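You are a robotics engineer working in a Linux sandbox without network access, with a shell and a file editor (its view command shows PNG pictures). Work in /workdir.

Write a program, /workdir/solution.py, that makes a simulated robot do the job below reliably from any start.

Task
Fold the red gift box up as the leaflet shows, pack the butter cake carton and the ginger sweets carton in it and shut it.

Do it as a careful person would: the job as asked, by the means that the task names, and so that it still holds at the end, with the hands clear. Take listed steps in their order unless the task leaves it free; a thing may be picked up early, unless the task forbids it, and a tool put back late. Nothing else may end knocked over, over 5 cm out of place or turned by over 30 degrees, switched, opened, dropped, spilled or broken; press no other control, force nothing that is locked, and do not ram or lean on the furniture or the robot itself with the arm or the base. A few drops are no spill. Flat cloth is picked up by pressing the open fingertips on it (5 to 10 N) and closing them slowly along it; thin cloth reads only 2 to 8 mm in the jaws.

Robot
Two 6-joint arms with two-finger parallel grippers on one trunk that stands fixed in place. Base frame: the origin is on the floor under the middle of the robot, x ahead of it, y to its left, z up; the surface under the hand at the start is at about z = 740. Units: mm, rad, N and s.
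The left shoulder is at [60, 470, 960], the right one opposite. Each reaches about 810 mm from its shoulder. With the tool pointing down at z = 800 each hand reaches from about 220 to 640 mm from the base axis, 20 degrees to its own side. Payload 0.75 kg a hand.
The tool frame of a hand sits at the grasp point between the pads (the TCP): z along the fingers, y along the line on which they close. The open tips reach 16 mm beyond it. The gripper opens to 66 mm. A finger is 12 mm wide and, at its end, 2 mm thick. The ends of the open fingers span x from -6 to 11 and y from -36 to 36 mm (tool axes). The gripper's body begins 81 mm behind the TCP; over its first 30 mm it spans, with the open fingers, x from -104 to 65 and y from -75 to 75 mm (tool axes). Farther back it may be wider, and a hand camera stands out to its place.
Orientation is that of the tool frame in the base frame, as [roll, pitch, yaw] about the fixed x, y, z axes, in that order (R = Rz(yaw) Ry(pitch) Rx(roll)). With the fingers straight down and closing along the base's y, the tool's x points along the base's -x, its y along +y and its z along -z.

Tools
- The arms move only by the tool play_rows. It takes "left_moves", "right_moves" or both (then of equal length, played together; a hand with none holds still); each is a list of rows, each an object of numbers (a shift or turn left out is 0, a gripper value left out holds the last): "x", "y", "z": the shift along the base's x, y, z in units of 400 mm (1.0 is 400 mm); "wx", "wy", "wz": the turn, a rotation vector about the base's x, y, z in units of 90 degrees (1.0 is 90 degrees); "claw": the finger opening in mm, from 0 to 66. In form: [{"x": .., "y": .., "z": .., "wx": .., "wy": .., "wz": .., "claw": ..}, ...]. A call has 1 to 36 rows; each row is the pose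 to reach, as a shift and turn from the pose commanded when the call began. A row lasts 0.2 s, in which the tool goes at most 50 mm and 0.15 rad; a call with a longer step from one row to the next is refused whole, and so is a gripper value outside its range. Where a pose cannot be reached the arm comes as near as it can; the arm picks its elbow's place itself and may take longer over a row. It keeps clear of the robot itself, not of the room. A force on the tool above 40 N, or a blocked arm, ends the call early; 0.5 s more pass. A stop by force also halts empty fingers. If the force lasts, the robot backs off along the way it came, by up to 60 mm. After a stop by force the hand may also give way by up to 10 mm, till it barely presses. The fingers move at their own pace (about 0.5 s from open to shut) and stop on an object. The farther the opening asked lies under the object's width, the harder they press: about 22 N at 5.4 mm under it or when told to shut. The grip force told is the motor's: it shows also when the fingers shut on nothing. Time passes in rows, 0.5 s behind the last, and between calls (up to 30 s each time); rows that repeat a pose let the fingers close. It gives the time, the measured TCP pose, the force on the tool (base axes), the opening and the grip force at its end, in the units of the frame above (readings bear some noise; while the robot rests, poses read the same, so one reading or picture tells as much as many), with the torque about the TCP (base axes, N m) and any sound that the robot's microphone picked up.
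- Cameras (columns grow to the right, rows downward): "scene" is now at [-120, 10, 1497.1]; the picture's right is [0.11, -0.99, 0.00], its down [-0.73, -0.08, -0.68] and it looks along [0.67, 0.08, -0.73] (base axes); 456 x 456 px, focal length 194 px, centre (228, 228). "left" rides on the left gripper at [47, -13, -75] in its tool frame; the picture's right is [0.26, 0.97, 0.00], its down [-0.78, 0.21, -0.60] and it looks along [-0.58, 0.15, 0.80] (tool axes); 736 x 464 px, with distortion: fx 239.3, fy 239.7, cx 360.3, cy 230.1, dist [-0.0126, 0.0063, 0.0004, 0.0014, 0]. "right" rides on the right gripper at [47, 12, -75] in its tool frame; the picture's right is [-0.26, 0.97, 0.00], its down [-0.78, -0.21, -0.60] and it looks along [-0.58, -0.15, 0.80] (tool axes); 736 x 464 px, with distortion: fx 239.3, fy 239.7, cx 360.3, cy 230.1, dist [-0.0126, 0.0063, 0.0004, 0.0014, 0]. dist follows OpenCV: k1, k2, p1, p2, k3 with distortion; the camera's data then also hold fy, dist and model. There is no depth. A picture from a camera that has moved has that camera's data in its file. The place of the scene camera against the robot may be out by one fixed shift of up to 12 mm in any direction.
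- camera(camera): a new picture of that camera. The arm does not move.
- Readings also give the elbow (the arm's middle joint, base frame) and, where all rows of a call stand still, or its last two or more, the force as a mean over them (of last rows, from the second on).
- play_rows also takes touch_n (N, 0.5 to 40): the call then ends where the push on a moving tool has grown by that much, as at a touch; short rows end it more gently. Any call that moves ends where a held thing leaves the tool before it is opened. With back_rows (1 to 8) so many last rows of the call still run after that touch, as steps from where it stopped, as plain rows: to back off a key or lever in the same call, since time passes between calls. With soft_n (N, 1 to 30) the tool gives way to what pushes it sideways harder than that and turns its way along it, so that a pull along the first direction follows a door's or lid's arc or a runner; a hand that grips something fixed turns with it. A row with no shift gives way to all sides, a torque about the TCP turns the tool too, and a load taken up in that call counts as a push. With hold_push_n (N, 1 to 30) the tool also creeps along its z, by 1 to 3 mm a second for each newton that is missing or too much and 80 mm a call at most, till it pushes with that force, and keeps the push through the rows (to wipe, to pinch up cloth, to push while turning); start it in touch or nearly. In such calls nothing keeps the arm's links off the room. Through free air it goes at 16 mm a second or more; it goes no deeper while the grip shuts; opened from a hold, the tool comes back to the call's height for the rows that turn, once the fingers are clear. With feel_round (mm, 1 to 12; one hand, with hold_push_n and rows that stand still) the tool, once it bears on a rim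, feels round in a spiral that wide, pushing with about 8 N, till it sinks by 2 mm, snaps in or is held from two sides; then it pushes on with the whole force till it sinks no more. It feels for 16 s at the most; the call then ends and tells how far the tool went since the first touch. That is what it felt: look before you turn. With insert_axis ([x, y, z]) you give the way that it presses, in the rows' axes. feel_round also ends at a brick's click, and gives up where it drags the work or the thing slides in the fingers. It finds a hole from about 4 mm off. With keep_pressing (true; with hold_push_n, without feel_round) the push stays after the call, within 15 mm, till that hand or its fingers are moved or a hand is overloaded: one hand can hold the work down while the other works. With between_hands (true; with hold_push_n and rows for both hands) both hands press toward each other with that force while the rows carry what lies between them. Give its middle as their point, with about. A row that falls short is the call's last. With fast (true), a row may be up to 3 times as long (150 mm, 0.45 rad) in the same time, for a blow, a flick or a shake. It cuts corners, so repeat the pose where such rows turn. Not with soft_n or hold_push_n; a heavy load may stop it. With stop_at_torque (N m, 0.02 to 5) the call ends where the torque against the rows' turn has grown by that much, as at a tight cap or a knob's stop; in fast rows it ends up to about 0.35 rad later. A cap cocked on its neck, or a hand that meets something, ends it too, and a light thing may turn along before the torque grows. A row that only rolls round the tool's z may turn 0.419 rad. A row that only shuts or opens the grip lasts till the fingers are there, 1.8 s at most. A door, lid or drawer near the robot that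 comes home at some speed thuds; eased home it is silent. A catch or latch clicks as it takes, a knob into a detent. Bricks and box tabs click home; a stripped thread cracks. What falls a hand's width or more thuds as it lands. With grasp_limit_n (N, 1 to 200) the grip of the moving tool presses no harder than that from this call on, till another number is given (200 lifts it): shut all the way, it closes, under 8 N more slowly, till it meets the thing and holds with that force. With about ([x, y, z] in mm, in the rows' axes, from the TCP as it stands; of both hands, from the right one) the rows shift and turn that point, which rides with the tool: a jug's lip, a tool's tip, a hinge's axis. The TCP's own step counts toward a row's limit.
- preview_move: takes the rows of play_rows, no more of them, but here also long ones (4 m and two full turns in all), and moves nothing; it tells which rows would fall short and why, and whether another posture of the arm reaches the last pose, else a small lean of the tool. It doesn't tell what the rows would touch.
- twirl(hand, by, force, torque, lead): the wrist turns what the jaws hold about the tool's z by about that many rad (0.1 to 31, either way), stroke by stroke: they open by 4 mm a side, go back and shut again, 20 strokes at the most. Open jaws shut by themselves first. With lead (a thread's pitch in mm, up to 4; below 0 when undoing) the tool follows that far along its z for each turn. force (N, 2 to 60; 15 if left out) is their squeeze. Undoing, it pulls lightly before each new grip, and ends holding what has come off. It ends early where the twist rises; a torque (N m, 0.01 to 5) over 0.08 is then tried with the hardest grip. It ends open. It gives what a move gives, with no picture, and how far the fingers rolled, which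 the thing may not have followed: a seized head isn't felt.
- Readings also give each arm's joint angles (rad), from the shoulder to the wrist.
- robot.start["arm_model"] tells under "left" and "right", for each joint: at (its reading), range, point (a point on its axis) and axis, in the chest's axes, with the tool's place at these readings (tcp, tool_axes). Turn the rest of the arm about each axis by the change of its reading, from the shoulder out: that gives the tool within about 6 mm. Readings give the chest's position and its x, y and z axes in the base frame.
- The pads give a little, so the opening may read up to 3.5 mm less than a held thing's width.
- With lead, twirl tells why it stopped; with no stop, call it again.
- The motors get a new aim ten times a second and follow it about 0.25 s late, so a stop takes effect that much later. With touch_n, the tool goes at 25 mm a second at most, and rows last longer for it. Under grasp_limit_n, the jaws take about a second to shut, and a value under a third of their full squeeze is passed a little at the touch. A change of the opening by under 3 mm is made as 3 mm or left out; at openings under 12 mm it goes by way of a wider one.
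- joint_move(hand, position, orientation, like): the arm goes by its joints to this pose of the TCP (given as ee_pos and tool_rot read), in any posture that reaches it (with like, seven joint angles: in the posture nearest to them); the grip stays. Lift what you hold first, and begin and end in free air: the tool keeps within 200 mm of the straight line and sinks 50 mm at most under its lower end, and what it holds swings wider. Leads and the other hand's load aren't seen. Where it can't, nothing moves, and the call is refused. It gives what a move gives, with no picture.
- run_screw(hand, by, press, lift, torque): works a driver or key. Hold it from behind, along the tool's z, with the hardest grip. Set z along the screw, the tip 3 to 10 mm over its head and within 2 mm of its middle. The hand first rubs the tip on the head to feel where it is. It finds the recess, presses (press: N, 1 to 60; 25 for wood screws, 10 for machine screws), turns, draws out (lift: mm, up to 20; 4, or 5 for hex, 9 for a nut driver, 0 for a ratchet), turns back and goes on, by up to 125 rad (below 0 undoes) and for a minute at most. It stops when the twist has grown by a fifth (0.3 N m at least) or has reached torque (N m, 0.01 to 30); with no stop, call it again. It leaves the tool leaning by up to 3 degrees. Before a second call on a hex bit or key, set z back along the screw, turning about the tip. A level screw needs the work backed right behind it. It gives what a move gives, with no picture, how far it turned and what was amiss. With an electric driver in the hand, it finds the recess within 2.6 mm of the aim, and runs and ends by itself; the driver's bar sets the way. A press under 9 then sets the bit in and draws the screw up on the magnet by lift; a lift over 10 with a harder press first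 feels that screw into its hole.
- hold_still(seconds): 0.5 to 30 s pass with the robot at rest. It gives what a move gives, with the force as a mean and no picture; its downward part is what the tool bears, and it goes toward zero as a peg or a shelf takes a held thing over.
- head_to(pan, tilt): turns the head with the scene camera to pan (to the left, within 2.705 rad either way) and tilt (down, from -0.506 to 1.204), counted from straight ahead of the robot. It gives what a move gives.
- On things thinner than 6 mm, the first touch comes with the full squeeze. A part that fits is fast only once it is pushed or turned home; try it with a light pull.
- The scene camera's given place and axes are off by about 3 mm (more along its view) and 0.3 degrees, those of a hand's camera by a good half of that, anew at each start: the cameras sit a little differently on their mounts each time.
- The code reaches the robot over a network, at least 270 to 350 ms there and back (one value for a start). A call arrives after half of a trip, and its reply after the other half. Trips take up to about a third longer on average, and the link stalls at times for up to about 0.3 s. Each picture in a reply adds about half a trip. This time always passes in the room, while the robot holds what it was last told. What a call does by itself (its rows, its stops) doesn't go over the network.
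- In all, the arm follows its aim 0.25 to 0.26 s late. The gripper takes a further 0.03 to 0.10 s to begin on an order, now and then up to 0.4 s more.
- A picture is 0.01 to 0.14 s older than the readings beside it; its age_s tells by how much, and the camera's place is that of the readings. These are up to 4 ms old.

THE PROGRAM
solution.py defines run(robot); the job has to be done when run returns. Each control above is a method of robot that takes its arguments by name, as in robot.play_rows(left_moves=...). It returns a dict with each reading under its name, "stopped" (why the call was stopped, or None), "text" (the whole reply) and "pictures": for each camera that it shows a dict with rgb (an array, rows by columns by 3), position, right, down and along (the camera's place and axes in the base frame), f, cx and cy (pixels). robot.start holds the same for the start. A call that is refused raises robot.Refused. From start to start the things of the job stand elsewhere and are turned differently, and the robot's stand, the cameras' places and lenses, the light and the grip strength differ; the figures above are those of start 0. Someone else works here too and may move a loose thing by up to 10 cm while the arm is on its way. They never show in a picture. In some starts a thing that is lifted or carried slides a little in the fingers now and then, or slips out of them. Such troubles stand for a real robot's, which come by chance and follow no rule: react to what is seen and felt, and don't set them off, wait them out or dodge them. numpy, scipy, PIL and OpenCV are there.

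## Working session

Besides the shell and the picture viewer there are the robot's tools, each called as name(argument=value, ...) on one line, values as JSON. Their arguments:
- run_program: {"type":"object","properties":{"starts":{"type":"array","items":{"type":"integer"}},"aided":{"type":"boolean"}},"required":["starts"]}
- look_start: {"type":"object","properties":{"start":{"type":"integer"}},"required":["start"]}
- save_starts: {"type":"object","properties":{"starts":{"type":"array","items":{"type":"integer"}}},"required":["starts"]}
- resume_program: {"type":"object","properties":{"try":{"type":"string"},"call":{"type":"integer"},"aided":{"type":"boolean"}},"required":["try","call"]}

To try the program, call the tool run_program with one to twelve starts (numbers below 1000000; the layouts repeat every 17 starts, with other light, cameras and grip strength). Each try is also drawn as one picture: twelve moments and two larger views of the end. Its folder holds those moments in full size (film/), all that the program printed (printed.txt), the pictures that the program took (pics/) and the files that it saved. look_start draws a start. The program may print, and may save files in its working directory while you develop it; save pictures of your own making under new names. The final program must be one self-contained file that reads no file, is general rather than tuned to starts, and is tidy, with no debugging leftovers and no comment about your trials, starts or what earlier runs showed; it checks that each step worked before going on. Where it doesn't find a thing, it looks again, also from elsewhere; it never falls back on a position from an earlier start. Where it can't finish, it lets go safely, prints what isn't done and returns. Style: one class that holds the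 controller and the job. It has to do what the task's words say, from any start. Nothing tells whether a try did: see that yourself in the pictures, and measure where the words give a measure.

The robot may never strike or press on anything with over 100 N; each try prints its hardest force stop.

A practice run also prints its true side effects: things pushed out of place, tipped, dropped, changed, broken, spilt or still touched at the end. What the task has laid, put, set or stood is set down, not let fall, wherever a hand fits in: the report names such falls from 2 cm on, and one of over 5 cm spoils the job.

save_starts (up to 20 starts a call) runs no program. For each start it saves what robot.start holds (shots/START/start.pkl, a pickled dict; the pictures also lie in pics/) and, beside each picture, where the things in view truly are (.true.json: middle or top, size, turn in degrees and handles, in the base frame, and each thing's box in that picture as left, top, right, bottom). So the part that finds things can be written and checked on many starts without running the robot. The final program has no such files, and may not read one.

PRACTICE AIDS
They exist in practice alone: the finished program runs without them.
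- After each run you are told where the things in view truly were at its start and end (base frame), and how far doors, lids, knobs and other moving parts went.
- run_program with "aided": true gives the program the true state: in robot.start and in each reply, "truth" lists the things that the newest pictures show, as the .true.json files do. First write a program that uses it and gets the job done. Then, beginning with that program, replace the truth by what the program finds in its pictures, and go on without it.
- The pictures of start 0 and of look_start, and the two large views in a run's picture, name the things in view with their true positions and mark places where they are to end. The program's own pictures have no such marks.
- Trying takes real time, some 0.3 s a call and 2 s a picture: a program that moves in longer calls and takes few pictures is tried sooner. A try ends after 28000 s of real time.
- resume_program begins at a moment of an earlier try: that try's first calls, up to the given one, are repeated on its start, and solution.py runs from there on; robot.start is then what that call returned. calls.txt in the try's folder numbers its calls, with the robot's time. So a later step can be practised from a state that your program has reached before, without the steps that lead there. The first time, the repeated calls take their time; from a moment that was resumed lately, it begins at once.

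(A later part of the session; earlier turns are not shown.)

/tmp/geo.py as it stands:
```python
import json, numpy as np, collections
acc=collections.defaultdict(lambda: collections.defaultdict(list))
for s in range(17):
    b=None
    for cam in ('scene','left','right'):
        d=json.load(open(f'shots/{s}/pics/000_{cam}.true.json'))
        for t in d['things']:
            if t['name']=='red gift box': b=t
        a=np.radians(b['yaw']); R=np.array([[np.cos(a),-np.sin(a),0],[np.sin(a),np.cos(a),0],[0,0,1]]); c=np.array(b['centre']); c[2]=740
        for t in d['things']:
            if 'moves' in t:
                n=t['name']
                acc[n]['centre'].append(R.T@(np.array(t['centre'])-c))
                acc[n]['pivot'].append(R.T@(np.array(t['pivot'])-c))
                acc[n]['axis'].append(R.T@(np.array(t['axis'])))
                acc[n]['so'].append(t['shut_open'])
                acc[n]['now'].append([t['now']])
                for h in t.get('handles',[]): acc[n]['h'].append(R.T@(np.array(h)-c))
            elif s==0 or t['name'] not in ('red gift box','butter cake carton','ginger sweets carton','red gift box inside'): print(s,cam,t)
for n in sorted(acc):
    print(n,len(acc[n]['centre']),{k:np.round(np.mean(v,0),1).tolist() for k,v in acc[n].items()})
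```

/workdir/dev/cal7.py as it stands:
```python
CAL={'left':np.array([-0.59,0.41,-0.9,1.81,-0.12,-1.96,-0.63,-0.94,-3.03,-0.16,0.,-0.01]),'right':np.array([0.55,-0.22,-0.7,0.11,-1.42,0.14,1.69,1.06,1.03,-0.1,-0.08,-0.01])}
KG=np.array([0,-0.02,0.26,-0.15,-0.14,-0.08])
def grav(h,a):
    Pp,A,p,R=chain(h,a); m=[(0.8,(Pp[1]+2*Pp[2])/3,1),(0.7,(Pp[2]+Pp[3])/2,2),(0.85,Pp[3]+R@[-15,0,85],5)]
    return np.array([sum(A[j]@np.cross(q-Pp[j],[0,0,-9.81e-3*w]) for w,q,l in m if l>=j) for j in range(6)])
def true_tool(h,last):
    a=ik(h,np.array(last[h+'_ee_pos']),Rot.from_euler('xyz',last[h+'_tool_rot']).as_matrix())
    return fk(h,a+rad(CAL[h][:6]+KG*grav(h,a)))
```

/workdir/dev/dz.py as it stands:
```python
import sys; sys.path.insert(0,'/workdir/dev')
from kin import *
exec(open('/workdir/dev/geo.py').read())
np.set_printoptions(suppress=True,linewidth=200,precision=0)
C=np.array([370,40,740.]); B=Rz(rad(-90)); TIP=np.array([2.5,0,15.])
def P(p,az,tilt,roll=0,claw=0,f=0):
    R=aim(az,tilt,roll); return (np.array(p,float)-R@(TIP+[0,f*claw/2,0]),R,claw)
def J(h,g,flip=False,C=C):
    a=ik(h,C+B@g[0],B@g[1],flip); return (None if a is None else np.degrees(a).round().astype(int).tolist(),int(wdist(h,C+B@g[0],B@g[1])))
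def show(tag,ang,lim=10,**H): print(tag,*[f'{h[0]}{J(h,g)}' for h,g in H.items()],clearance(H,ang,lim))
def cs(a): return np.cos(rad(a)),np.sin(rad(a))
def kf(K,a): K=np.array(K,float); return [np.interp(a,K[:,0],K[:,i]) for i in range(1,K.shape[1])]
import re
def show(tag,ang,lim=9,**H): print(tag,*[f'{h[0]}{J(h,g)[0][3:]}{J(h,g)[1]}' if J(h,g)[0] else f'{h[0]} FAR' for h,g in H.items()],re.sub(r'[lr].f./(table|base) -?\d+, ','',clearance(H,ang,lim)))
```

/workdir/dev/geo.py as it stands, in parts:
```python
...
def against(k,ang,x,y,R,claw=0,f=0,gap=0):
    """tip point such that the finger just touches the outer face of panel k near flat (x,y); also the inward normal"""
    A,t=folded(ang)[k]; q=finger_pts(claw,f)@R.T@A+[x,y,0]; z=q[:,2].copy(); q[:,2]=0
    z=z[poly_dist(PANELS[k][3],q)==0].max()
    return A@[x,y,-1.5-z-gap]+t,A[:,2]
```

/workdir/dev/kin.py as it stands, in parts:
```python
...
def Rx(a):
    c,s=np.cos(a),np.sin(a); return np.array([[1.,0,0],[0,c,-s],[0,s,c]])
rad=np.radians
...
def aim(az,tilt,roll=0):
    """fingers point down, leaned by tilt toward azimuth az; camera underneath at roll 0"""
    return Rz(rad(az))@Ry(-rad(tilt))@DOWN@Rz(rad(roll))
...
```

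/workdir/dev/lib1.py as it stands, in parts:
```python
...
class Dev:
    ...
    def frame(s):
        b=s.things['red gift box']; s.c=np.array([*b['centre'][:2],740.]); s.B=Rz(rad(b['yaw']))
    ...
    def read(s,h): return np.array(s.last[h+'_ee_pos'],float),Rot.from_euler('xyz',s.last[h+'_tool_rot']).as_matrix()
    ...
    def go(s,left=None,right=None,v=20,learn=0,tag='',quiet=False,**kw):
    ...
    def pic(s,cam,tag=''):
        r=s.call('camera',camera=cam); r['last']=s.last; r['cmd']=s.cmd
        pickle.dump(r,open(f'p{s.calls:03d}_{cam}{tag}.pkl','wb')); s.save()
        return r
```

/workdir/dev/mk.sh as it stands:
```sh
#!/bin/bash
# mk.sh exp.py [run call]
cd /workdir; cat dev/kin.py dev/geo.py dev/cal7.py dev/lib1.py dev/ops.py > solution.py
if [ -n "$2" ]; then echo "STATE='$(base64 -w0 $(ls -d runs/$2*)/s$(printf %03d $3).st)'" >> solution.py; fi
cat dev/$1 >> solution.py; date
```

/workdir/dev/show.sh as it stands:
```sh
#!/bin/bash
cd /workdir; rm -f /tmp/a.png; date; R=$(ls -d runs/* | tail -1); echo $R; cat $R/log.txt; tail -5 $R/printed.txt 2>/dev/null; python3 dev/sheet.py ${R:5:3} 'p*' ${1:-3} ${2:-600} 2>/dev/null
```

```bash
cd /workdir && for e in e7 e9 e11 e12 e13 e14 e15 e16 e17 e18 e20 e21 e22 e23; do echo "#### $e"; cat dev/$e.py; done
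```

```text
#### e7
def cs(a): return np.cos(rad(a)),np.sin(rad(a))
def hold(d,h,x,y,az,tilt=35,roll=0,z0=30,depth=9):
    d.go(**{h:d.P([x,y,z0],az,tilt,roll)})
    d.go(**{h:d.P([x,y,7-depth],az,tilt,roll)},v=8,tag='hold')
def run(robot):
    d=Dev(robot); P=d.P
    d.call('head_to',pan=0,tilt=1.0)
    L=lambda z:P([-120,0,z],0,15,-90); R=lambda z:P([120,0,z],150,15,-30)
    d.go(left=[L(80),L(15)],right=[R(80),R(15)],v=30)
    d.go(left=L(0),right=R(0),v=8)
    d.c=np.array([370,40,740.]); d.B=Rz(rad(-90))
    d.go(left=L(0),right=R(0),v=8,tag='drag')
    d.go(left=L(40),right=R(40),v=12)
    d.frame()
    S=lambda p,t=52,roll=-90,az=0,c=66:P(p,az,t,roll,c,1)
    d.go(left=S([-160,82,40]),right=P([0,-25,40],90,45,-90))
    hold(d,'right',0,-25,90,45,-90)
    d.frame()
    d.settle(1,left=S([-150,82,10]),v=8); d.pic('left')
    d.go(left=S([-150,82,-1]),v=4)
    d.go(left=S([-135,82,0]),v=4,tag='push')
    d.go(left=[S([-90-45*cs(a)[0],82,2+48*cs(a)[1]]) for a in (10,20,30,40,50)],v=5,tag='lift')
    d.go(left=S([-155,82,45]),v=10,tag='off')
    d.go(left=[S([-155,82,10]),S([-150,82,2])],v=10)
    d.go(left=S([-100,98,2],55),v=6,tag='under')
    d.pic('left')
    def W(a,x,roll=None): return S(on('B',{'B':a},x,101,-2),55+min(a,100)/18,-90+min(a,100) if roll is None else roll)
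    d.go(left=[W(10,-98),W(20,-95),W(30,-88)],v=5,tag=30)
    d.go(left=[W(45,-80),W(60,-75)],v=6,tag=60)
    d.go(left=[W(75,-72),W(90,-70)],v=6,tag=90)
    d.go(left=[W(105,-70),W(125,-70,0)],v=6,tag=125)
    d.pic('scene')
    d.go(right=[P([0,-25,20],90,45,-90),P([30,-60,40],90,45,-90),P([190,-60,60],90,30,-90)],tag='holder off')
    d.go(left=[W(135,-70,-10),W(150,-70,-25)],v=5,tag=150)
    d.pic('scene')
    d.go(left=[W(160,-70,-32),W(170,-70,-40)],v=5,tag=170)
    d.pic('scene');d.pic('right')
    d.go(left=[W(150,-70,-25),W(125,-70,0),W(100,-70,0),W(60,-70,0)],v=9,tag='back')
    d.go(left=W(60,-160,0),v=15,tag='out')
    d.pic('left')
#### e9
def run(robot):
    d=Dev(robot); P=d.P; d.frame()
    S=lambda p,t=52,roll=-90,az=0,c=66,F=(0,0,0):P(p,az,t,roll,c,1,F)
    d.go(left=S([-160,82,40]),right=P([50,70,40],130,20,-60))
    hold(d,'right',50,70,130,20,-60)
    d.frame()
    d.go(left=S([-150,80,10]),v=15,quiet=True); d.pic('left')
    d.go(left=[S([-150,80,0]),S([-141,80,0],F=(2,0,0)),S([-141,80,0],F=(4,0,0))],v=4,tag='push')
    A=lambda a:S([-90-49*cs(a)[0],80,49*cs(a)[1]],F=(4*cs(a)[0],0,-4*cs(a)[1]+min(1.5,a/10)))
    d.go(left=[A(a) for a in(5,10,15,20)],v=5,tag='lift')
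    d.go(left=[A(a) for a in(25,30,35,40)],v=5,tag='lift')
    d.go(left=S([-155,82,35]),v=10,tag='off')
    if d.ang['lbe']<6: return
    d.go(left=[S([-155,82,10]),S([-150,82,1])],v=10)
    d.go(left=S([-100,98,1],55),v=6,tag='under')
    d.pic('left')
    up(d,'right'); hold(d,'right',0,-25,90,45,-90,N=8); d.frame()
    def W(a,x,roll=None): return S(on('B',{'B':a},x,101,-2),55+min(a,100)/18,-90+min(a,100) if roll is None else roll,F=np.array([0,-cs(a)[1],cs(a)[0]])*(1.5+a/70))
    d.go(left=[W(10,-98),W(20,-95),W(30,-88)],v=5,tag=30)
    d.go(left=[W(45,-80),W(60,-75)],v=6,tag=60)
    d.go(left=[W(75,-72),W(90,-70)],v=6,tag=90)
    d.go(left=[W(105,-70),W(125,-70,0)],v=6,tag=125)
    d.pic('scene')
    up(d,'right',15); d.go(right=[P([30,-50,40],90,45,-90),P([190,-50,60],90,30,-90)],tag='holder off')
    d.go(left=[W(135,-70,-10),W(150,-70,-25)],v=5,tag=150)
    d.pic('scene')
    d.go(left=[W(160,-70,-32),W(170,-70,-40)],v=5,tag=170)
    d.pic('scene')
    d.go(left=[g[:4] for g in(W(150,-70,-25),W(125,-70,0),W(100,-70,0),W(60,-70,0))],v=9,tag='back')
    d.go(left=W(60,-160,0)[:4],v=15,tag='out')
    d.pic('left')
#### e11
def run(robot):
    d=Dev(robot); P=d.P; d.frame()
    S=lambda p,t=52,roll=-90,az=0,c=66,F=(0,0,0):P(p,az,t,roll,c,1,F)
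    hold(d,'right',30,42,130,25,-110); d.frame()
    d.go(left=S([-110,108,1],60),v=6,tag='back')
    d.go(left=[S([-95,108,0],60,F=(1,0,-1)),S([-85,108,0],60,F=(4,0,0))],v=4,tag='wedge')
    d.go(left=S([-73,108,0],60,F=(5,0,1)),v=4,tag='wedge'); d.pic('left')
    up(d,'right',25); hold(d,'right',-30,-22,100,35,-170); d.frame()
    def W(a,N=1,x=-73): return S(on('B',{'B':a},x,108,-2),60+min(a,90)/18,-90+min(a,95),c=66-min(a,90)/3,F=np.array([0,-cs(a)[1],cs(a)[0]])*(2+a/40)*N)
    d.go(left=[W(10),W(20),W(30)],v=5,tag=30)
    d.go(left=[W(45),W(60)],v=6,tag=60)
    d.go(left=[W(75),W(90)],v=6,tag=90)
    d.go(left=[W(105),W(118)],v=6,tag=118)
    d.pic('scene')
    d.go(left=[W(a,0) for a in(100,80,60,45)],v=9,tag='release')
    d.go(left=W(45,0,-155),tag='out'); b=d.ang['B']
    if b<35: return
    def V(a,N=1,x=-74,off=6):
        i=lambda v:np.interp(a,[45,70,90,120,150,170],v)
        return P(on('B',{'B':a},x,108,-off),i([-15,-22,-28,-25,-15,-10]),i([64,62,58,50,45,40]),i([-120,-105,-90,-80,-70,-70]),F=np.array([0,-cs(a)[1],cs(a)[0]])*(2+a/40)*N)
    d.go(left=V(b,0,-150,14)); d.go(left=V(b,0,off=12),tag='in'); d.pic('scene')
    d.go(left=[V(b+10,.5),V(b+20),V(90)],v=6,tag=90)
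    d.go(left=[V(105),V(122)],v=6,tag=122); d.pic('scene')
#### e12
def run(robot):
    d=Dev(robot); P=d.P
    d.go(left=P([-77,111,1.5],0,60,-90,66,1),tag='relax')
    up(d,'right',20); hold(d,'right',-15,-33,90,15,-180,c=60); d.frame()
    K=[(10,0,60,-90),(30,0,64,-60),(60,-12,68,-25),(80,-30,68,-8),(100,-40,66,0),(122,-50,62,0),(150,-55,55,0),(170,-55,47,0)]
    def W(a,N=1,x=-75,c=66): return P(on('B',{'B':a},x,105,-np.interp(a,[100,150],[2,6])),*kf(K,a),c,1,F=np.array([0,-cs(a)[1],cs(a)[0]])*(2+a/35)*N)
    d.go(left=[W(10),W(20),W(30)],v=6,tag=30)
    d.go(left=[W(45),W(60),W(80)],v=8,tag=80)
    d.go(left=[W(80,c=c) for c in(40,20,13,13,13)],tag='flatten')
    d.c=d.c+[22,0,0]
    d.go(left=W(80,c=13),right=HP(d,'right',-15,-33,90,33,-180,60,10),v=5,tag='drag'); d.frame()
    d.go(left=[W(80,c=c) for c in(40,66)],tag='open')
    d.go(left=[W(90),W(105),W(122)],v=6,tag=122)
    d.go(left=[W(135),W(150)],v=5,tag=150)
    d.pic('scene')
    d.go(left=[W(160),W(170)],v=5,tag=170)
    d.pic('scene');d.pic('left')
    d.go(left=[W(a,0) for a in(150,125,100,75)],v=9,tag='back')
    d.go(left=W(75,0,-160),v=15,tag='out')
    up(d,'right',40)
    d.pic('scene');d.pic('left');d.pic('right')
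#### e13
def run(robot):
    d=Dev(robot); P=d.P
    K=[(10,0,60,-90),(30,0,64,-60),(60,-12,68,-25),(80,-30,68,-8),(100,-40,66,0),(122,-50,62,0),(150,-55,55,0),(170,-55,47,0)]
    def W(a,N=0,x=-75,c=66): return P(on('B',{'B':a},x,108,-np.interp(a,[100,150],[2,6])),*kf(K,a),c,1,F=np.array([0,-cs(a)[1],cs(a)[0]])*N)
    d.go(left=[W(135,9)],v=5,tag=135)
    d.go(left=[W(142,12)],v=5,tag=142)
    d.go(left=[W(150,15)],v=5,tag=150)
    d.go(left=[W(160,17)],v=5,tag=160)
    d.pic('left')
    d.go(left=[W(168,19)],v=5,tag=168)
    d.pic('right');d.pic('left')
    d.go(left=[W(160,8)]+[W(a,0) for a in(150,125,100,75)],v=9,tag='back')
    d.go(left=W(75,0,-160),v=15,tag='out')
    up(d,'right',40)
#### e14
def run(robot):
    d=Dev(robot); P=d.P; d.frame()
    def W(a,ins=0,Fr=0,Ft=0,x=-40,dr=0,dz=0):
        az=np.interp(a,[50,110],[90,40]); t=np.interp(a,[50,110],[14,25]); c=np.interp(a,[80,120],[66,30]); co,si=cs(a)
        E=on('F',{'F':a},x,-119.5-dr,-1.5); u=aim(90,14)[:,2] if a<76 else np.array([0,co,-si])
        return P(E+ins*u+[0,0,dz],az,t,az-180,c,1,F=Fr*np.array([0,co,-si])+Ft*np.array([0,si,co]))
    d.go(right=HP(d,'right',52,22,107,3,-180,56,dz=40),quiet=True)
    d.go(left=[P([-170,30,110],-20,50,-30,66,1),P([-120,-80,80],60,14,-90,66,1),W(0,dr=9,dz=25)],v=30,quiet=True)
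    hold(d,'right',52,24,107,3,-180,c=56,N=12); d.frame()
    d.go(left=[W(0,dr=9,dz=10),W(0,dr=8),W(0,Fr=3),W(0,Fr=7,dr=-1)],v=4,tag='push')
    d.go(left=[W(a,Fr=7,Ft=min(2.5,a/6),dr=-2) for a in(5,10,15,20)],v=5,tag='lift')
    d.go(left=[W(30,0,6,2.5,dr=-2),W(45,0,4,3),W(60,0,1,3)],v=6,tag='lift')
    d.go(left=[W(70,8,0,3),W(80,14,0,4),W(90,14,0,4.5)],v=6,tag=90)
    d.pic('scene')
    d.go(left=[W(105,14,0,5),W(120,14,0,6)],v=6,tag=120)
    d.go(left=[W(135,14,0,7)],v=6,tag=135)
    d.go(left=[W(142,14,0,9)],v=6,tag=142)
    d.go(left=[W(148,14,0,11)],v=6,tag=148)
    d.pic('left');d.pic('scene')
    d.go(left=[W(135,14,0,3),W(115,14),W(90,14),W(70,14),W(70,14,dz=40)],v=9,tag='back')
    up(d,'right',70); d.pic('scene')
#### e15
def run(robot):
    d=Dev(robot); P=d.P; d.frame()
    def W(a,ins=0,Fr=0,Ft=0,x=-40,dr=0,dz=0):
        az=np.interp(a,[50,110],[90,40]); t=np.interp(a,[50,110],[14,25]); c=np.interp(a,[80,120],[66,30]); co,si=cs(a)
        E=on('F',{'F':a},x,-119.5,-1.5); u=aim(90,14)[:,2] if a<76 else np.array([0,co,-si])
        F=Fr*np.array([0,co,-si])+Ft*np.array([0,si,co]); F[0]=.4*F[1]
        return P(E+ins*u+[0,-dr,dz],az,t,az-180,c,1,F=F)
    hold(d,'right',52,26,107,3,-180,c=56,N=14); d.frame(); a=d.ang['F']
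    d.go(left=[W(a,dr=10,dz=50),W(a,15,dr=10)],v=15,quiet=True)
    d.go(left=[W(a,15,1),W(a+8,15,2,1.5),W(45,15,1.5,2.5),W(60,15,1,3)],v=6,tag='lift')
    d.go(left=[W(75,14,0,3.5),W(90,13,0,4)],v=6,tag=90)
    d.go(left=[W(105,12,0,5),W(120,11,0,6)],v=6,tag=120)
    d.go(left=[W(135,10,0,7)],v=6,tag=135)
    d.go(left=[W(142,10,0,9)],v=6,tag=142)
    d.go(left=[W(148,10,0,11)],v=6,tag=148)
    d.pic('left');d.pic('scene')
    d.go(left=[W(135,14,0,3),W(115,14),W(90,14),W(70,14),W(70,14,dz=40)],v=9,tag='back')
    d.pic('scene')
#### e16
def M(h,p,az,t,r,c=0,f=0,F=(0,0,0)):
    m=[-1,1,1]
    return (p,az,t,r,c,f,F) if h=='left' else (np.multiply(p,m),180-az,t,-r,c,-f,np.multiply(F,m))
def ear(d,h,k,K):
    A=dict(d.ang); a0=d.ang[h[0]+k[1:]]
    def W(a,gap=0,N=0,dp=(0,0,0)):
        o=kf(K,a); p,n=against(k,dict(A,**{k:a}),-130,74 if k[1]=='b' else -74,aim(*o),gap=gap); return d.P(*M(h,p+dp,*o,F=n*N))
    go=lambda w,**kw:d.go(**{h:w},**kw)
    go([W(a0,10,dp=(-45,-30 if k[1]=='b' else 0,60)),W(a0,10,dp=(-40,0,10)),W(a0,8)],v=25,quiet=True)
    go([W(a,0,1+a/90) for a in(0,20,40,60,75,90)],v=9,tag=90)
    go([W(a,0,1+a/90) for a in(110,130,150)],v=8,tag=150)
    go([W(a,0,3) for a in(160,168)],v=5,tag=168)
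    go([W(a) for a in(150,130,110,90)]+[W(80,5),W(80,5,dp=(-60,0,60))],v=14,tag='out')
def run(robot):
    d=Dev(robot); P=d.P; d.frame()
    d.go(left=[P([-100,-60,110],0,20,-120),P([-180,20,90],-5,50,-15)],v=30,quiet=True)
    ear(d,'left','lbe',[(0,-5,50,-15),(90,10,52,-10),(170,28,53,-5)])
    d.pic('left')
    ear(d,'left','lfe',[(0,15,42,-10),(90,0,34,-20),(170,-25,30,-35)])
    d.pic('left');d.pic('scene')
#### e17
def run(robot):
    d=Dev(robot); P=d.P; d.frame(); h='left'; go=lambda w,**kw:d.go(**{h:w},**kw)
    def W(o,s,ins=0,Fr=0,Ft=0,dp=(0,0,0),t=14):
        A={'lo':o,'lt':s/2,'li':s/2}; co,si=cs(o+s)
        E=on('li',A,-223.4,0,-1.5); u=aim(0,t)[:,2] if o+s<90-t else np.array([co,0,-si])
        return P(*M(h,E+ins*u+dp,0,t,-90,66,1,F=Fr*np.array([co,0,-si])+Ft*np.array([si,0,co])))
    up(d,'right',15); hold(d,'right',80,10,107,3,-180,c=56,N=12,z0=12); d.frame()
    go([W(0,0,dp=(-9,0,40)),W(0,0,dp=(-9,0,12))],v=25,quiet=True)
    go([W(0,0,dp=(-8,0,0)),W(0,0,0,3),W(0,0,0,5)],v=4,tag='push')
    go([W(a*.1,a*.9,0,5,min(1.5,a/10)) for a in(5,10,15,20,30)],v=5,tag='lift')
    go([W(6,40,0,3,1.5),W(10,50,3,1,1.5),W(14,62,12,0,1.5)],v=6,tag='lift')
    go([W(20,75,14,0,2),W(30,85,14,0,2),W(45,90,14,0,2)],v=8,tag='more')
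    go([W(30,70,14),W(20,40,14),W(15,35,14,dp=(-10,0,0)),W(15,35,dp=(-40,0,40))],v=12,tag='off')
    d.pic('scene')
    def V(o,s,r,t,c,N=0,dp=(0,0,0)):
        co,si=cs(o+s); return P(*M(h,on('li',{'lo':o,'lt':s/2,'li':s/2},-163.1-r,0,-1.5)+dp,0,t,-90,c,-1,F=N*np.array([si,0,co])))
    o,s=d.ang['lo'],d.ang['lt']+d.ang['li']
    if o+s<45: return
    go([V(o,s,33,30,50,dp=(-45,0,45)),V(o,s,33,50,50,dp=(-15,0,0))],v=20,quiet=True)
    go([V(o,s,33,50,50),V(45,70,33,50,50,2),V(70,90,35,50,50,3)],v=8,tag=70)
    go([V(88,95,36,30,50,3)],v=6,tag=90); d.pic('scene');d.pic('right')
    go([V(90,115,38,22,46,3),V(90,135,40,14,38,2)],v=6,tag=135)
    go([V(90,160,42,5,24,1),V(90,180,42,0,13,0)],v=4,tag=180);d.pic('right')
    g=P(*M(h,[-90,0,22],0,0,-90,4)); go([g,g,g],tag='pinch');d.pic('right')
    g=P(*M(h,[-90,0,22],0,0,-90,40)); go([g,g,P(*M(h,[-90,0,90],0,0,-90,66))],tag='open');d.pic('right');d.pic('left')
#### e18
def run(robot):
    d=Dev(robot); P=d.P; d.frame(); h='left'; go=lambda w,**kw:d.go(**{h:w},**kw)
    def W(o,s,ins=0,Fr=0,Ft=0,dp=(0,0,0),t=14):
        A={'lo':o,'lt':s/2,'li':s/2}; co,si=cs(o+s)
        E=on('li',A,-223.4,0,-1.5); u=aim(0,t)[:,2] if o+s<90-t else np.array([co,0,-si])
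        return P(*M(h,E+ins*u+dp,0,t,-90,66,1,F=Fr*np.array([co,0,-si])+Ft*np.array([si,0,co])))
    s=d.ang['lt']+d.ang['li']
    go([W(0,s,dp=(-12,0,25)),W(0,s,12,dp=(-10,0,0))],v=15,quiet=True)
    go([W(0,s,12,1),W(2,25,12,2,1),W(6,40,12,2,1.5),W(14,62,14,0,1.5)],v=7,tag='lift')
    go([W(20,75,14,0,2),W(30,85,14,0,2),W(45,90,14,0,2)],v=8,tag='more')
    go([W(30,70,14),W(20,40,14),W(15,35,14,dp=(-10,0,0)),W(15,35,dp=(-40,0,40))],v=12,tag='off')
    d.pic('scene')
    def V(o,s,r,t,c,N=0,dp=(0,0,0)):
        co,si=cs(o+s); return P(*M(h,on('li',{'lo':o,'lt':s/2,'li':s/2},-163.1-r,0,-1.5)+dp,0,t,-90,c,-1,F=N*np.array([si,0,co])))
    o,s=d.ang['lo'],d.ang['lt']+d.ang['li']
    if o+s<45: return
    go([V(o,s,33,30,50,dp=(-45,0,45)),V(o,s,33,50,50,dp=(-15,0,0))],v=20,quiet=True)
    go([V(o,s,33,50,50),V(45,70,33,50,50,2),V(70,90,35,50,50,3)],v=8,tag=70)
    go([V(88,95,36,30,50,3)],v=6,tag=90); d.pic('scene');d.pic('right')
    go([V(90,115,38,22,46,3),V(90,135,40,14,38,2)],v=6,tag=135)
    go([V(90,160,42,5,24,1),V(90,180,42,0,13,0)],v=4,tag=180);d.pic('right')
    g=P(*M(h,[-90,0,22],0,0,-90,4)); go([g,g,g],tag='pinch');d.pic('right')
    g=P(*M(h,[-90,0,22],0,0,-90,40)); go([g,g,P(*M(h,[-90,0,90],0,0,-90,66))],tag='open');d.pic('right');d.pic('left')
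#### e20
def run(robot):
    d=Dev(robot); P=d.P; d.frame(); h='left'; go=lambda w,**kw:d.go(**{h:w},**kw)
    Wf=lambda a,dz=0:P(on('F',{'F':a},-60,-108,-1.5)+[0,0,dz],40,22,-140,40,1)
    Wb=lambda a,dp=(0,0,0):P(on('B',{'B':a},-76,108,-6)+dp,-22,55,-15)
    go([P([-190,70,130],-20,40,-60),Wb(55,(-80,5,30)),Wb(55)],v=25,quiet=True); go([Wb(92),Wb(65),Wb(65,(-80,5,30))],v=14,tag='B')
    def V(o,a,b,r,t,c,N=0,dp=(0,0,0)):
        co,si=cs(o+a+b); return P(*M(h,on('li',{'lo':o,'lt':a,'li':b},-163.1-r,0,-1.5)+dp,0,t,-90,c,-1,F=N*np.array([si,0,co])))
    o=d.ang['lo'],d.ang['lt'],d.ang['li']
    go([P([-200,70,130],-20,40,-60),V(*o,33,30,50,dp=(-45,0,65)),V(*o,33,50,50,dp=(-15,0,0))],v=25,quiet=True)
    go([V(*o,33,50,50),V(50,16,50,33,50,50,1),V(80,18,65,35,45,52,1)],v=10,tag=80)
    go([V(89,22,80,36,28,50,1)],v=6,tag=90)
    go([V(90,28,95,38,20,46,2),V(90,35,105,40,12,38,2)],v=6,tag=140)
    go([V(90,50,110,42,5,24,2)],v=4,tag=160)
    go([V(90,80,100,42,0,13,0)],v=4,tag=180)
    g=P(*M(h,[-90,0,22],0,0,-90,4)); go([g,g,g],tag='pinch');d.pic('scene')
#### e21
def run(robot):
    d=Dev(robot); P=d.P; h='left'; go=lambda w,**kw:d.go(**{h:w},**kw)
    G=lambda z,c,N=0:P([-89,0,z],0,0,-90,c,F=(0,0,-N))
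    w=lambda:log(d.last['left_gripper_width'],d.last['left_gripper_force'])
    go([G(26,0)]*3,tag='full'); w()
    for N in(8,14,20,26):
        go([G(24,0,N)]*2,tag=N); w()
        if d.tip(h)[2]<12: break
    z=d.tip(h)[2]
    go([G(z,0,5),G(z,8),G(z,30),G(z,30)],tag='open')
    go([G(z,50),G(z,50)],tag='open')
#### e22
def run(robot):
    d=Dev(robot); P=d.P; h='left'; go=lambda w,**kw:d.go(**{h:w},**kw); d.frame()
    U=lambda x,z,t,N=0,c=None:P([x,0,z],0,t,-90,(x+95.5)/cs(t)[0] if c is None else c,-1,F=(0,0,-N))
    w=lambda:log(d.last['left_gripper_width'],d.last['left_gripper_force'])
    go([U(-79,75,42,5)],v=5,tag='near')
    go([U(-77,66,32,8)],v=4,tag='a')
    go([U(-77,56,18,9)],v=4,tag='b')
    go([U(-78,48,10,9)],v=4,tag='c')
    go([U(-81,38,4,7)],v=4,tag='d')
    go([U(-86,25,0,6)],v=4,tag='e'); w()
    G=lambda z,c,N=0:P([-90,0,z],0,0,-90,c,F=(0,0,-N))
    go([G(23,0,8)]*3,tag='full'); w()
    go([G(23,8),G(23,30),G(23,30)],tag='open')
#### e23
def run(robot):
    d=Dev(robot); P=d.P; d.frame()
    U=lambda x,z,t,N=0:P([x,12,z],0,t,-90,(x+95.5)/cs(t)[0],-1,F=(0,0,-N))
    I=lambda x,z,N=0:P([x,-18,z],180,38,-180,F=(-N,0,0))
    d.go(left=[U(-66,70,55,2),U(-69,60,58,3)],v=5,tag='hook')
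    up(d,'right',70,quiet=True)
    d.go(right=[I(0,85),I(-48,60)],v=20,quiet=True)
    d.go(right=[I(-50,47,1),I(-60,34,3),I(-73,26,5)],v=6,tag='in')
    d.go(left=U(-78,67,67,4),right=I(-80,23,6),v=6,tag='flat')
    d.pic('scene')
    for N in(12,18,25): d.go(left=[U(-78,63,67,N)]*2,right=I(-83,22,6),v=6,tag=N)
    d.go(right=[I(-85,22,12)]*2,tag='hard')
    d.go(right=[I(-83,22),I(-65,25)],v=8,tag='off')
    d.go(left=[U(-78,65,67,5),U(-78,75,67)],v=8,tag='off')
```

```bash
cd /workdir && sed -i "s|d.go(right=\[I(0,85),I(-48,60)\],v=20,quiet=True)|d.go(right=P([120,-20,130],107,3,-180,0),quiet=True); d.jump('right',I(100,130)); d.go(right=[I(0,85),I(-48,60)],v=20,quiet=True)|" dev/e23.py && dev/mk.sh e23.py 033 116 && python3 dev/fake.py; cat runs/033*/log.txt
```

```text
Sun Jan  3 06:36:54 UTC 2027
125 {'l.rail/table': (0, 0)}
126 {'l.rail/table': (-9, 0)}
127 {'l.rail/table': (-19, 0)}
128 {'l.rail/table': (-19, 0)}
129 {'l.rail/table': (-19, 0)}
130 {'l.rail/table': (2, 0)}
ok []
114 B L [-156.3   87.2   69.7] e [-0.3 -1.5 -5.9] F [ 3 17 -7] | [1 4 1] -99 t0 F=81 B=80 rfe=-10 lbe=86 rbe=-13 lo=21 lt=8 li=33 lw=-6
116 80 L [-69.6  -2.1  81.5] e [ 0.6 -2.1 -0.4] F [-5 -9  4] | [1 4 1] -99 t0 F=81 B=80 lfe=90 rfe=-10 lbe=89 rbe=-13 lo=87 lt=16 li=58 lw=-6
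117 90 L [-56.8   1.4  65.9] e [-0.5  1.4  0.4] F [ -7 -11   5] | [1 4 1] -99 t0 F=81 B=80 lfe=92 rfe=-10 lbe=92 rbe=-13 lo=91 lt=22 li=79 lw=-6
118 140 L [-63.9   1.8  39.4] e [-1.4  1.8 -0.9] F [ -6 -11   3] | [1 4 1] -99 t0 F=81 B=80 lfe=90 rfe=-10 lbe=89 rbe=-13 lo=89 lt=21 li=122
119 160 L [-70.6   1.4  33.7] e [1.7 1.4 3.7] F [ -5 -10   9] | [1 4 1] -99 t0 F=81 B=80 lfe=90 rfe=-10 lbe=90 rbe=-13 lo=90 lt=27 li=127
120 180 L [-80.2   1.6  28.6] e [4.9 1.6 4.9] F [ -6 -10   7] | [1 4 1] -99 t0 F=81 B=80 lfe=90 rfe=-10 lbe=90 rbe=-13 lo=90 lt=46 li=123
121 pinch L [-88.5   2.2  27.3] e [1.5 2.2 5.3] F [-11 -11  12] | [1 4 1] -99 t0 F=81 B=80 lfe=90 rfe=-10 lbe=90 rbe=-13 lo=90 lt=54 li=123
```

resume_program(try="033_start7", call=116, aided=true)

```text
start 7: the program ran to its end; ended at 273 s after 15 calls; force stops 0; side effects: month box left side is still touched; month box left inner is still touched; picture: runs/038_start7/film.png
truly, at the start (base frame, mm): red gift box middle [339.0, 1.0, 741.0], turned -92.0 degrees; butter cake carton middle [371.0, 411.0, 750.0], turned -48.0 degrees; red gift box inside top [343.0, 1.0, 743.0], turned -92.0 degrees; ginger sweets carton middle [403.0, -257.0, 749.0], turned -180.0 degrees; red gift box right outer wall middle [334.0, -124.0, 741.0], turned to -0.0 degrees (shut 90.0, open 0.0); red gift box right wall top middle [333.0, -158.0, 741.0], turned to 0.0 degrees (shut 90.0, open 0.0); red gift box right back ear middle [421.0, -117.0, 741.0], turned to 0.0 degrees (shut 90.0, open 0.0); red gift box right front ear middle [248.0, -110.0, 741.0], turned to -0.0 degrees (shut 90.0, open 0.0); red gift box right inner wall middle [331.0, -193.0, 741.0], turned to 0.0 degrees (shut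 90.0, open 0.0); red gift box back wall middle [427.0, -2.0, 741.0], turned to -0.0 degrees (shut 90.0, open 0.0); red gift box front wall middle [251.0, 5.0, 741.0], turned to 0.0 degrees (shut 90.0, open 0.0); red gift box left outer wall middle [344.0, 126.0, 741.0], turned to -0.0 degrees (shut 90.0, open 0.0); red gift box left wall top middle [345.0, 161.0, 741.0], turned to 0.0 degrees (shut 90.0, open 0.0); red gift box left inner wall middle [346.0, 195.0, 741.0], turned to 0.0 degrees (shut 90.0, open 0.0); red gift box left front ear middle [257.0, 120.0, 741.0], turned to -0.0 degrees (shut 90.0, open 0.0); red gift box right lid wing middle [510.0, -111.0, 741.0], turned to 0.0 degrees (shut 90.0, open 0.0)
truly, at the end (base frame, mm): red gift box middle [381.0, 43.0, 741.0], turned -110.0 degrees; butter cake carton middle [371.0, 411.0, 750.0], turned -48.0 degrees; ginger sweets carton middle [403.0, -257.0, 749.0], turned -180.0 degrees; red gift box left wall top middle [413.0, 130.0, 807.0], turned to 43.2 degrees (shut 90.0, open 0.0); red gift box left inner wall middle [406.0, 112.0, 783.0], turned to 105.7 degrees (shut 90.0, open 0.0); red gift box left outer wall middle [413.0, 132.0, 773.0], turned to 88.5 degrees (shut 90.0, open 0.0); red gift box left back ear middle [446.0, 115.0, 775.0], turned to 89.2 degrees (shut 90.0, open 0.0); red gift box left front ear middle [377.0, 141.0, 775.0], turned to 89.2 degrees (shut 90.0, open 0.0); red gift box front wall middle [323.0, 65.0, 772.0], turned to 80.5 degrees (shut 90.0, open 0.0); red gift box back wall middle [439.0, 22.0, 773.0], turned to 80.4 degrees (shut 90.0, open 0.0); red gift box left lid wing middle [504.0, 110.0, 852.0], turned to -5.7 degrees (shut 90.0, open 0.0); red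 gift box lid middle [466.0, 12.0, 853.0], turned to -16.2 degrees (shut 90.0, open 0.0); red gift box right front ear middle [279.0, -42.0, 770.0], turned to -10.3 degrees (shut 90.0, open 0.0); red gift box right outer wall middle [338.0, -74.0, 742.0], turned to 0.3 degrees (shut 90.0, open 0.0); red gift box right back ear middle [405.0, -87.0, 770.0], turned to -13.4 degrees (shut 90.0, open 0.0); red gift box tuck flap middle [500.0, 0.0, 928.0], turned to -0.0 degrees (shut 90.0, open 0.0)
truly, parts that move: red gift box right outer wall turns from 90 (shut) to 0 (open) degrees: -0 at the start, -0.4 to 0.3 on the way, 0.3 at the end; red gift box right wall top turns from 90 (shut) to 0 (open) degrees: 0 at the start, 0 to 0.2 on the way, 0.2 at the end; red gift box right back ear turns from 90 (shut) to 0 (open) degrees: 0 at the start, -13.4 to 0 on the way, -13.4 at the end; red gift box right front ear turns from 90 (shut) to 0 (open) degrees: -0 at the start, -10.3 to -0 on the way, -10.3 at the end; red gift box right inner wall turns from 90 (shut) to 0 (open) degrees: 0 at the start, 0 to 0 on the way, 0 at the end; red gift box back wall turns from 90 (shut) to 0 (open) degrees: -0 at the start, -0 to 80.5 on the way, 80.4 at the end; red gift box front wall turns from 90 (shut) to 0 (open) degrees: 0 at the start, 0 to 81 on the way, 80.5 at the end; red gift box left outer wall turns from 90 (shut) to 0 (open) degrees: -0 at the start, -0 to 90.4 on the way, 88.5 at the end
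```

```bash
cd /workdir && dev/show.sh 1 700
```

```text
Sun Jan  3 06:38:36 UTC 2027
runs/038_start7
117 hook L [-69.9  12.   57.4] e [-0.9 -0.  -2.6] F [-1 -7  8] | [0 0 1] -99 t0 F=81 B=80 lfe=90 rfe=-10 lbe=89 rbe=-13 lo=86 lt=19 li=107 lw=-6
122 in R [-77.5 -20.9  30.3] e [-4.5 -2.9  4.3] F [20 -8  6] | [-10 -19   6] -113 t3 B=80 L=-13 lbe=90 lo=90 lt=25 li=129
123 flat L [-85.2  15.8  57.1] e [-7.2  3.8 -9.9] F [-4  4  2] R [-86.9 -21.9  34.1] e [-6.9 -3.9 11.1] F [22 -9  9] | [-15 -23  20] -116 t11 L=-19 lt=27 li=128
125 12 L [-85.7  16.1  56.3] e [-7.7  4.1 -6.7] F [-6 -6 17] R [-90.  -22.1  33.4] e [-7.  -4.1 11.4] F [26 -9 10] | [-14 -24  20] -116 t12 lt=31 li=127
126 18 L [-85.3  16.1  55.2] e [-7.3  4.1 -7.8] F [-5 -8 25] R [-90.4 -22.1  33. ] e [-7.4 -4.1 11. ] F [19 -7 10] | [-14 -24  20] -116 t12 lt=34 li=125
127 25 L [-84.4  16.   53.5] e [-6.4  4.  -9.5] F [-5 -5 29] R [-90.3 -23.1  31.6] e [-7.3 -5.1  9.6] F [18 -7  8] | [-14 -24  19] -116 t11 L=-18 lo=90 lt=44 li=116
128 hard R [-98.4 -26.8  38.5] e [-13.4  -8.8  16.5] F [17 -6  8] | [-16 -23  24] -116 t14 lt=57 li=105
129 off R [-71.6 -22.8  33.7] e [-6.6 -4.8  8.7] F [-20   6  -1] | [-10 -16  20] -111 t12 lbe=89 lo=88 lt=61 li=85
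!! ['stopped in row 4 (left hand): the held thing left the tool; the commanded pose is now the measured one']
131 off L [-81.6  14.4  79.5] e [-3.6  2.4  4.5] F [ 0  5 -8] | [ -4 -12   1] -110 t0 L=-16 lt=43 li=106
```

```bash
cd /workdir && cat > /tmp/d1.py <<'E'
exec(open('/workdir/dev/dz.py').read())
A=dict(F=81,B=81,L=-5,lfe=90,lbe=90,rfe=90,rbe=90,lo=90,lt=58,li=122)
def PR(p,R,c,f=0): return (np.array(p,float)-R@(TIP+[0,f*c/2,0]),R,c)
for ph,y0 in((15,-22),(25,-15),(32,-10)):
  L=PR([-90,y0,24],Rx(rad(ph))@aim(0,0,-90),10)
  for az,t,r in((180,35,90),(170,45,90),(160,50,90),(170,55,90),(160,50,180),(160,60,180),(150,60,180),(165,65,180),(170,45,-90),(170,55,-120)):
    show(f'{ph} {az},{t},{r}',A,left=L,right=P([-88,28,70],az,t,r))
E
python3 /tmp/d1.py | sed 's/l.f+\/lo [0-9]*, //; s/l.f.\/l[a-z]* [0-9]*, //g; s/r.f.\/l[a-z]* [0-9]*, //g'
```

```text
15 180,35,90 l[21, 37, -71]413 r[26, 51, 43]584 r.rail/L 9, r.d405/L 0, r.d405/T 0, hands 1
15 170,45,90 l[21, 37, -71]413 r[40, 28, 36]547 r.d405/L 0, r.d405/T 0, hands 1
15 160,50,90 l[21, 37, -71]413 r[46, 13, 36]526 r.d405/L 0, r.d405/T 0, r.d405/rw 7, hands 2
15 170,55,90 l[21, 37, -71]413 r[77, 22, -2]526 r.d405/L 0, r.d405/T 0, hands 1
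15 160,50,180 l[21, 37, -71]413 r[48, 13, 125]523 r.rail/L 8, hands 1
15 160,60,180 l[21, 37, -71]413 r[126, 14, 47]505 r.rail/L 7, r.d405/F 6, r.d405/rfe 0, hands 1
15 150,60,180 l[21, 37, -71]413 r[-176, 10, -3]501 r.d405/F 0, r.d405/rfe 1, hands 0
15 165,65,180 l[21, 37, -71]413 r[128, 23, 41]503 r.rail/L 0, r.d405/rfe 0, r.d405/rbe 6, hands 1
15 170,45,-90 l[21, 37, -71]413 r[40, 27, -144]545 r.cam/L 0, hands 1
15 170,55,-120 l[21, 37, -71]413 r[79, 21, 146]523 r.rail/L 4, r.cam/L 0, hands 1
25 180,35,90 l[41, 34, -92]397 r[26, 51, 43]584 l.f-/F 8, r.rail/L 9, r.d405/L 0, r.d405/T 0, hands 2
25 170,45,90 l[41, 34, -92]397 r[40, 28, 36]547 l.f-/F 8, r.d405/L 0, r.d405/T 0, hands 2
25 160,50,90 l[41, 34, -92]397 r[46, 13, 36]526 l.f-/F 8, r.d405/L 0, r.d405/T 0, r.d405/rw 7, hands 1
25 170,55,90 l[41, 34, -92]397 r[77, 22, -2]526 l.f-/F 8, r.d405/L 0, r.d405/T 0, hands 2
25 160,50,180 l[41, 34, -92]397 r[48, 13, 125]523 l.f-/F 8, r.rail/L 8, hands 1
25 160,60,180 l[41, 34, -92]397 r[126, 14, 47]505 l.f-/F 8, r.rail/L 7, r.d405/F 6, r.d405/rfe 0, hands 2
25 150,60,180 l[41, 34, -92]397 r[-176, 10, -3]501 l.f-/F 8, r.d405/F 0, r.d405/rfe 1, hands 1
25 165,65,180 l[41, 34, -92]397 r[128, 23, 41]503 l.f-/F 8, r.rail/L 0, r.d405/rfe 0, r.d405/rbe 6, hands 2
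25 170,45,-90 l[41, 34, -92]397 r[40, 27, -144]545 l.f-/F 8, r.cam/L 0, hands 1
25 170,55,-120 l[41, 34, -92]397 r[79, 21, 146]523 l.f-/F 8, r.rail/L 4, r.cam/L 0, hands 1
32 180,35,90 l[56, 34, -108]388 r[26, 51, 43]584 l.f-/F 4, r.rail/L 9, r.d405/L 0, r.d405/T 0, hands 2
32 170,45,90 l[56, 34, -108]388 r[40, 28, 36]547 l.f-/F 4, r.d405/L 0, r.d405/T 0, hands 1
32 160,50,90 l[56, 34, -108]388 r[46, 13, 36]526 l.f-/F 4, r.d405/L 0, r.d405/T 0, r.d405/rw 7, hands 1
32 170,55,90 l[56, 34, -108]388 r[77, 22, -2]526 l.f-/F 4, r.d405/L 0, r.d405/T 0, hands 1
32 160,50,180 l[56, 34, -108]388 r[48, 13, 125]523 l.f-/F 4, r.rail/L 8, hands 1
32 160,60,180 l[56, 34, -108]388 r[126, 14, 47]505 l.f-/F 4, r.rail/L 7, r.d405/F 6, r.d405/rfe 0, hands 1
32 150,60,180 l[56, 34, -108]388 r[-176, 10, -3]501 l.f-/F 4, r.d405/F 0, r.d405/rfe 1, hands 2
32 165,65,180 l[56, 34, -108]388 r[128, 23, 41]503 l.f-/F 4, r.rail/L 0, r.d405/rfe 0, r.d405/rbe 6, hands 1
32 170,45,-90 l[56, 34, -108]388 r[40, 27, -144]545 l.f-/F 4, r.cam/L 0, hands 2
32 170,55,-120 l[56, 34, -108]388 r[79, 21, 146]523 l.f-/F 4, r.rail/L 4, r.cam/L 0, hands 1
```

```bash
cd /workdir && for r in 029 030 031 034 035 036 037; do echo == $r; cut -c1-230 runs/$r*/log.txt | sed 's/rfe=[-0-9]* //; s/rbe=[-0-9]* //; s/lfe=[-0-9]* //; s/lbe=[-0-9]* //'; done
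```

```text
== 029
96  R [56.4 24.3 10.8] e [  4.8  -1.6 -10.4] F [-2  1 -6] | [ 1 -1  1] -96 t0 F=69 B=68 rbe=-14
98 hold R [81.1 10.8  7.1] e [1.1 0.8 0.8] F [ 2 -2 23] | [0 0 1] -96 t0 F=69 B=68 rbe=-14
100 push L [-223.4   -0.5    1. ] e [-0.  -0.5  1. ] F [-14 -12   8] | [0 0 1] -96 t0 F=69 B=68 rbe=-14
101 lift L [-215.3   -0.7   34.4] e [ 0.4 -0.7 -1.1] F [-9 -1 -5] | [0 0 1] -96 t0 F=69 B=68 lt=15 li=16
102 lift L [-168.7   -0.7   69. ] e [ 3.7 -0.7  0.9] F [ -6 -11   2] | [0 0 1] -96 t0 F=69 B=68 lt=1 li=11
103 more L [-103.2   -2.5   84.3] e [ 3.  -2.5 -2.4] F [ -8 -10   1] | [0 0 1] -96 t0 F=69 B=68 L=-15 lw=-7
104 off L [-241.5   -0.9  105.1] e [-1.7 -0.9 -1.6] F [ 3  5 -5] | [0 0 1] -96 t0 F=69 B=68 lt=1 li=11
== 030
107 lift L [-171.8    0.    65.5] e [ 0.1  0.  -0.6] F [-3 -1 -5] | [0 0 1] -96 t0 F=69 B=68 lo=19 lt=18 li=37
108 more L [-105.4   -0.1   85.3] e [ 0.8 -0.1 -1.3] F [ -9 -10   1] | [0 0 1] -96 t0 F=69 B=68 lo=51 lt=21 li=67
109 off L [-240.6   -0.7  104.9] e [-0.8 -0.7 -1.7] F [ 3  6 -5] | [0 0 1] -96 t0 F=69 B=68 lo=22 lt=8 li=33
112 70 L [-78.4  -1.7  78.8] e [ 1.2 -1.7 -1.5] F [-5 -7  6] | [0 0 1] -96 t0 F=69 B=68 lo=84 lt=18 li=63
113 90 L [-55.3  -0.2  67.4] e [-0.7 -0.2 -1.5] F [-4 -6  1] | [0 0 1] -96 t0 F=69 B=68 lo=97 lt=22 li=70
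116 135 L [-53.8   2.5  50.2] e [ 3.8  2.5 10.3] F [ -8 -12  14] | [0 0 1] -96 t0 F=69 B=68 lo=96 lt=22 li=98
117 180 L [-70.    2.6  45.3] e [15.   2.6 22.8] F [ -8 -15  23] | [0 0 1] -96 t0 F=69 B=68 lo=93 lt=20 li=112
119 pinch L [-76.7   2.6  45. ] e [13.3  2.6 23. ] F [-10 -18  24] | [0 0 1] -96 t0 F=69 B=68 lo=92 lt=23 li=110
!! ["left hand out of reach, approached as far as the arm can: row 1 (row 1: the arm can't take that pose from this posture; short by 0.0 mm and 0.052 rad)"]
== 031
68.8 -> 76.2 -> 76.5
76.5 -> 81.7 -> 81.1
81.1 -> 88.4 -> 81.1
81.1 -> 92.4 -> 81.1
81.1 -> 69.6 -> 69.3
69.3 -> 61.8 -> 63.8
63.8 -> 41.3 -> 63.5
63.5 -> 70.5 -> 70.7
70.7 -> 84.1 -> 80.9
80.9 -> 92.3 -> 80.9
118 wait 15 | [0 0 1] -96 t0 F=92 B=68 L=-15 rbe=-14
119  L [-55.2 -65.3  50.6] e [-0.2  0.2 -1.6] F [ 7  8 -5] | [0 0 1] -96 t0 F=81 B=68 L=-15 rbe=-14
120 wait 5 | [0 0 1] -96 t0 F=81 B=68 L=-15 rbe=-13
== 034
10.2 16.2
123 light L [-89.4   2.2  27. ] e [-0.4  2.2  5. ] F [-8 -7 11] | [1 4 1] -99 t0 F=81 B=81 lo=90 lt=58 li=121
8.5 14.2
124 down L [-89.5   0.4  14.4] e [-0.5  0.4 -3.6] F [-5 -5 11] | [1 4 1] -99 t0 F=81 B=81 lo=90 lt=59 li=120
9.7 4.8
125 down L [-89.6   0.3   9.1] e [-0.6  0.3 -4.9] F [ 2  2 11] | [1 4 1] -99 t0 F=81 B=81 lo=90 lt=60 li=120
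9.7 5.6
126 down L [-89.4   0.2   8.3] e [-0.4  0.2 -3.7] F [-4 -4 16] | [1 4 1] -99 t0 F=81 B=81 lo=90 lt=60 li=119
8.8 12.2
127 open L [-88.5  -1.6  16.6] e [ 0.5 -1.6 -3.4] F [ 0  1 -9] | [1 4 1] -99 t0 F=81 B=81 lo=90 lt=50 li=116
128 up L [-20.7 -30.5 106.2] e [-0.7 -0.5 -3.8] F [ 9 11 -2] | [1 4 1] -99 t0 F=81 B=81 L=-17 li=71
== 035
123 full L [-89.4   2.2  27.1] e [-0.4  2.2  1.1] F [-3  0 -5] | [1 4 1] -99 t0 F=81 B=81 lo=90 lt=58 li=122 lw=-6
8.4 21.0
124 8 L [-89.3   2.1  27. ] e [-0.3  2.1  3. ] F [-8 -7 12] | [1 4 1] -99 t0 F=81 B=81 lo=90 lt=58 li=121 lw=-6
8.3 20.8
125 14 L [-89.3   2.3  26.9] e [-0.3  2.3  2.9] F [ 1  3 24] | [1 4 1] -99 t0 F=81 B=81 lo=90 lt=59 li=120 lw=-6
8.3 21.3
126 20 L [-89.2   2.3  26.8] e [-0.2  2.3  2.8] F [ 0  3 28] | [1 4 1] -99 t0 F=81 B=81 lo=90 lt=60 li=120 lw=-6
8.4 21.2
127 26 L [-89.3   2.4  26.6] e [-0.3  2.4  2.6] F [-2 -1 32] | [1 4 1] -99 t0 F=81 B=81 lo=90 lt=60 li=119 lw=-6
8.4 21.0
== 036
117 near L [-78.2  -3.8  70.7] e [ 0.8 -3.8 -4.3] F [ -3 -12   8] | [0 0 1] -99 t0 F=81 B=80 lo=90 lt=20 li=77 lw=-6
!! ['stopped in row 1 (left hand): the held thing left the tool; the commanded pose is now the measured one']
== 037
117 near L [-78.2  -3.8  70.7] e [ 0.8 -3.8 -4.3] F [ -3 -12   8] | [0 0 1] -99 t0 F=81 B=80 lo=90 lt=20 li=77 lw=-6
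!! ['stopped in row 1 (left hand): the held thing left the tool; the commanded pose is now the measured one']
stopped in row 1 (left hand): the held thing left the tool; the commanded pose is now the measured one [-2.7, -4.1, 2.9] [-0.5, 0.6, 3.8]
119 a L [-76.    0.5  68.7] e [1.  0.5 2.7] F [-2 -4  0] | [1 1 1] -99 t0 li=84
120 b L [-76.9   0.3  56.2] e [0.1 0.3 0.2] F [-4 -9  5] | [1 2 1] -99 t0 lo=89 lt=19 li=122
121 c L [-76.   -0.6  48.2] e [ 2.  -0.6  0.2] F [ -5 -10   6] | [1 2 1] -99 t0 lo=90 lt=20 li=129
122 d L [-78.6   0.   44.7] e [2.4 0.  6.7] F [ -9 -14  12] | [0 2 1] -100 t0 lt=33 li=126
123 e L [-82.7   2.9  38.6] e [ 3.3  2.9 13.6] F [-6 -9 17] | [1 3 1] -100 t0 lt=49 li=123
11.8 9.5
124 full L [-88.4   3.5  35.6] e [ 1.6  3.5 12.6] F [-11 -15  19] | [1 3 1] -100 t0 B=80 lt=55
8.6 19.5
125 open L [-87.7   3.7  31.4] e [2.3 3.7 8.4] F [-5 -8  5] | [-7  3  1] -101 t0 lo=89 lt=41 li=110
```

```bash
cd /workdir && cat > dev/e24.py <<'E'
def run(robot):
    d=Dev(robot); P=d.P; d.frame(); h='left'; go=lambda w,**kw:d.go(**{h:w},**kw)
    def V(o,a,b,r,t,N=0,dp=(0,0,0)):
        p,n=against('li',{'lo':o,'lt':a,'li':b},-163.1-r,0,aim(0,t,0),40); return P(p+dp,0,t,0,40,F=N*n)
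    o=d.ang['lo'],d.ang['lt'],d.ang['li']
    go([P([-230,80,90],0,50,0,40),V(*o,25,55,dp=(-45,0,25)),V(*o,25,55,dp=(-12,0,0))],v=25,quiet=True)
    go([V(*o,25,55),V(50,16,40,25,62,1),V(75,17,42,22,70,2),V(90,18,45,18,77,3)],v=10,tag=90)
    I=lambda x,z,N,H=0:P([x,0,z],0,77,0,40,F=(H,0,-N))
    go([I(-74,80,6,2)],v=4,tag=6)
    for N in(12,18,24,29): go([I(-72,74,N,3)]*2,v=4,tag=N)
    d.pic('scene')
    go([I(-68,73,29,4)]*2,v=4,tag='drag')
    go([I(-64,73,29,4)]*2,v=4,tag='drag')
E
dev/mk.sh e24.py 033 114 && python3 dev/fake.py
```

```text
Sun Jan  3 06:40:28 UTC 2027
120 {'l.cam/table': (1, 0)}
121 {'l.cam/table': (-6, 0)}
123 {'l.cam/table': (-8, 1)}
124 {'l.cam/table': (-8, 0)}
ok []
```

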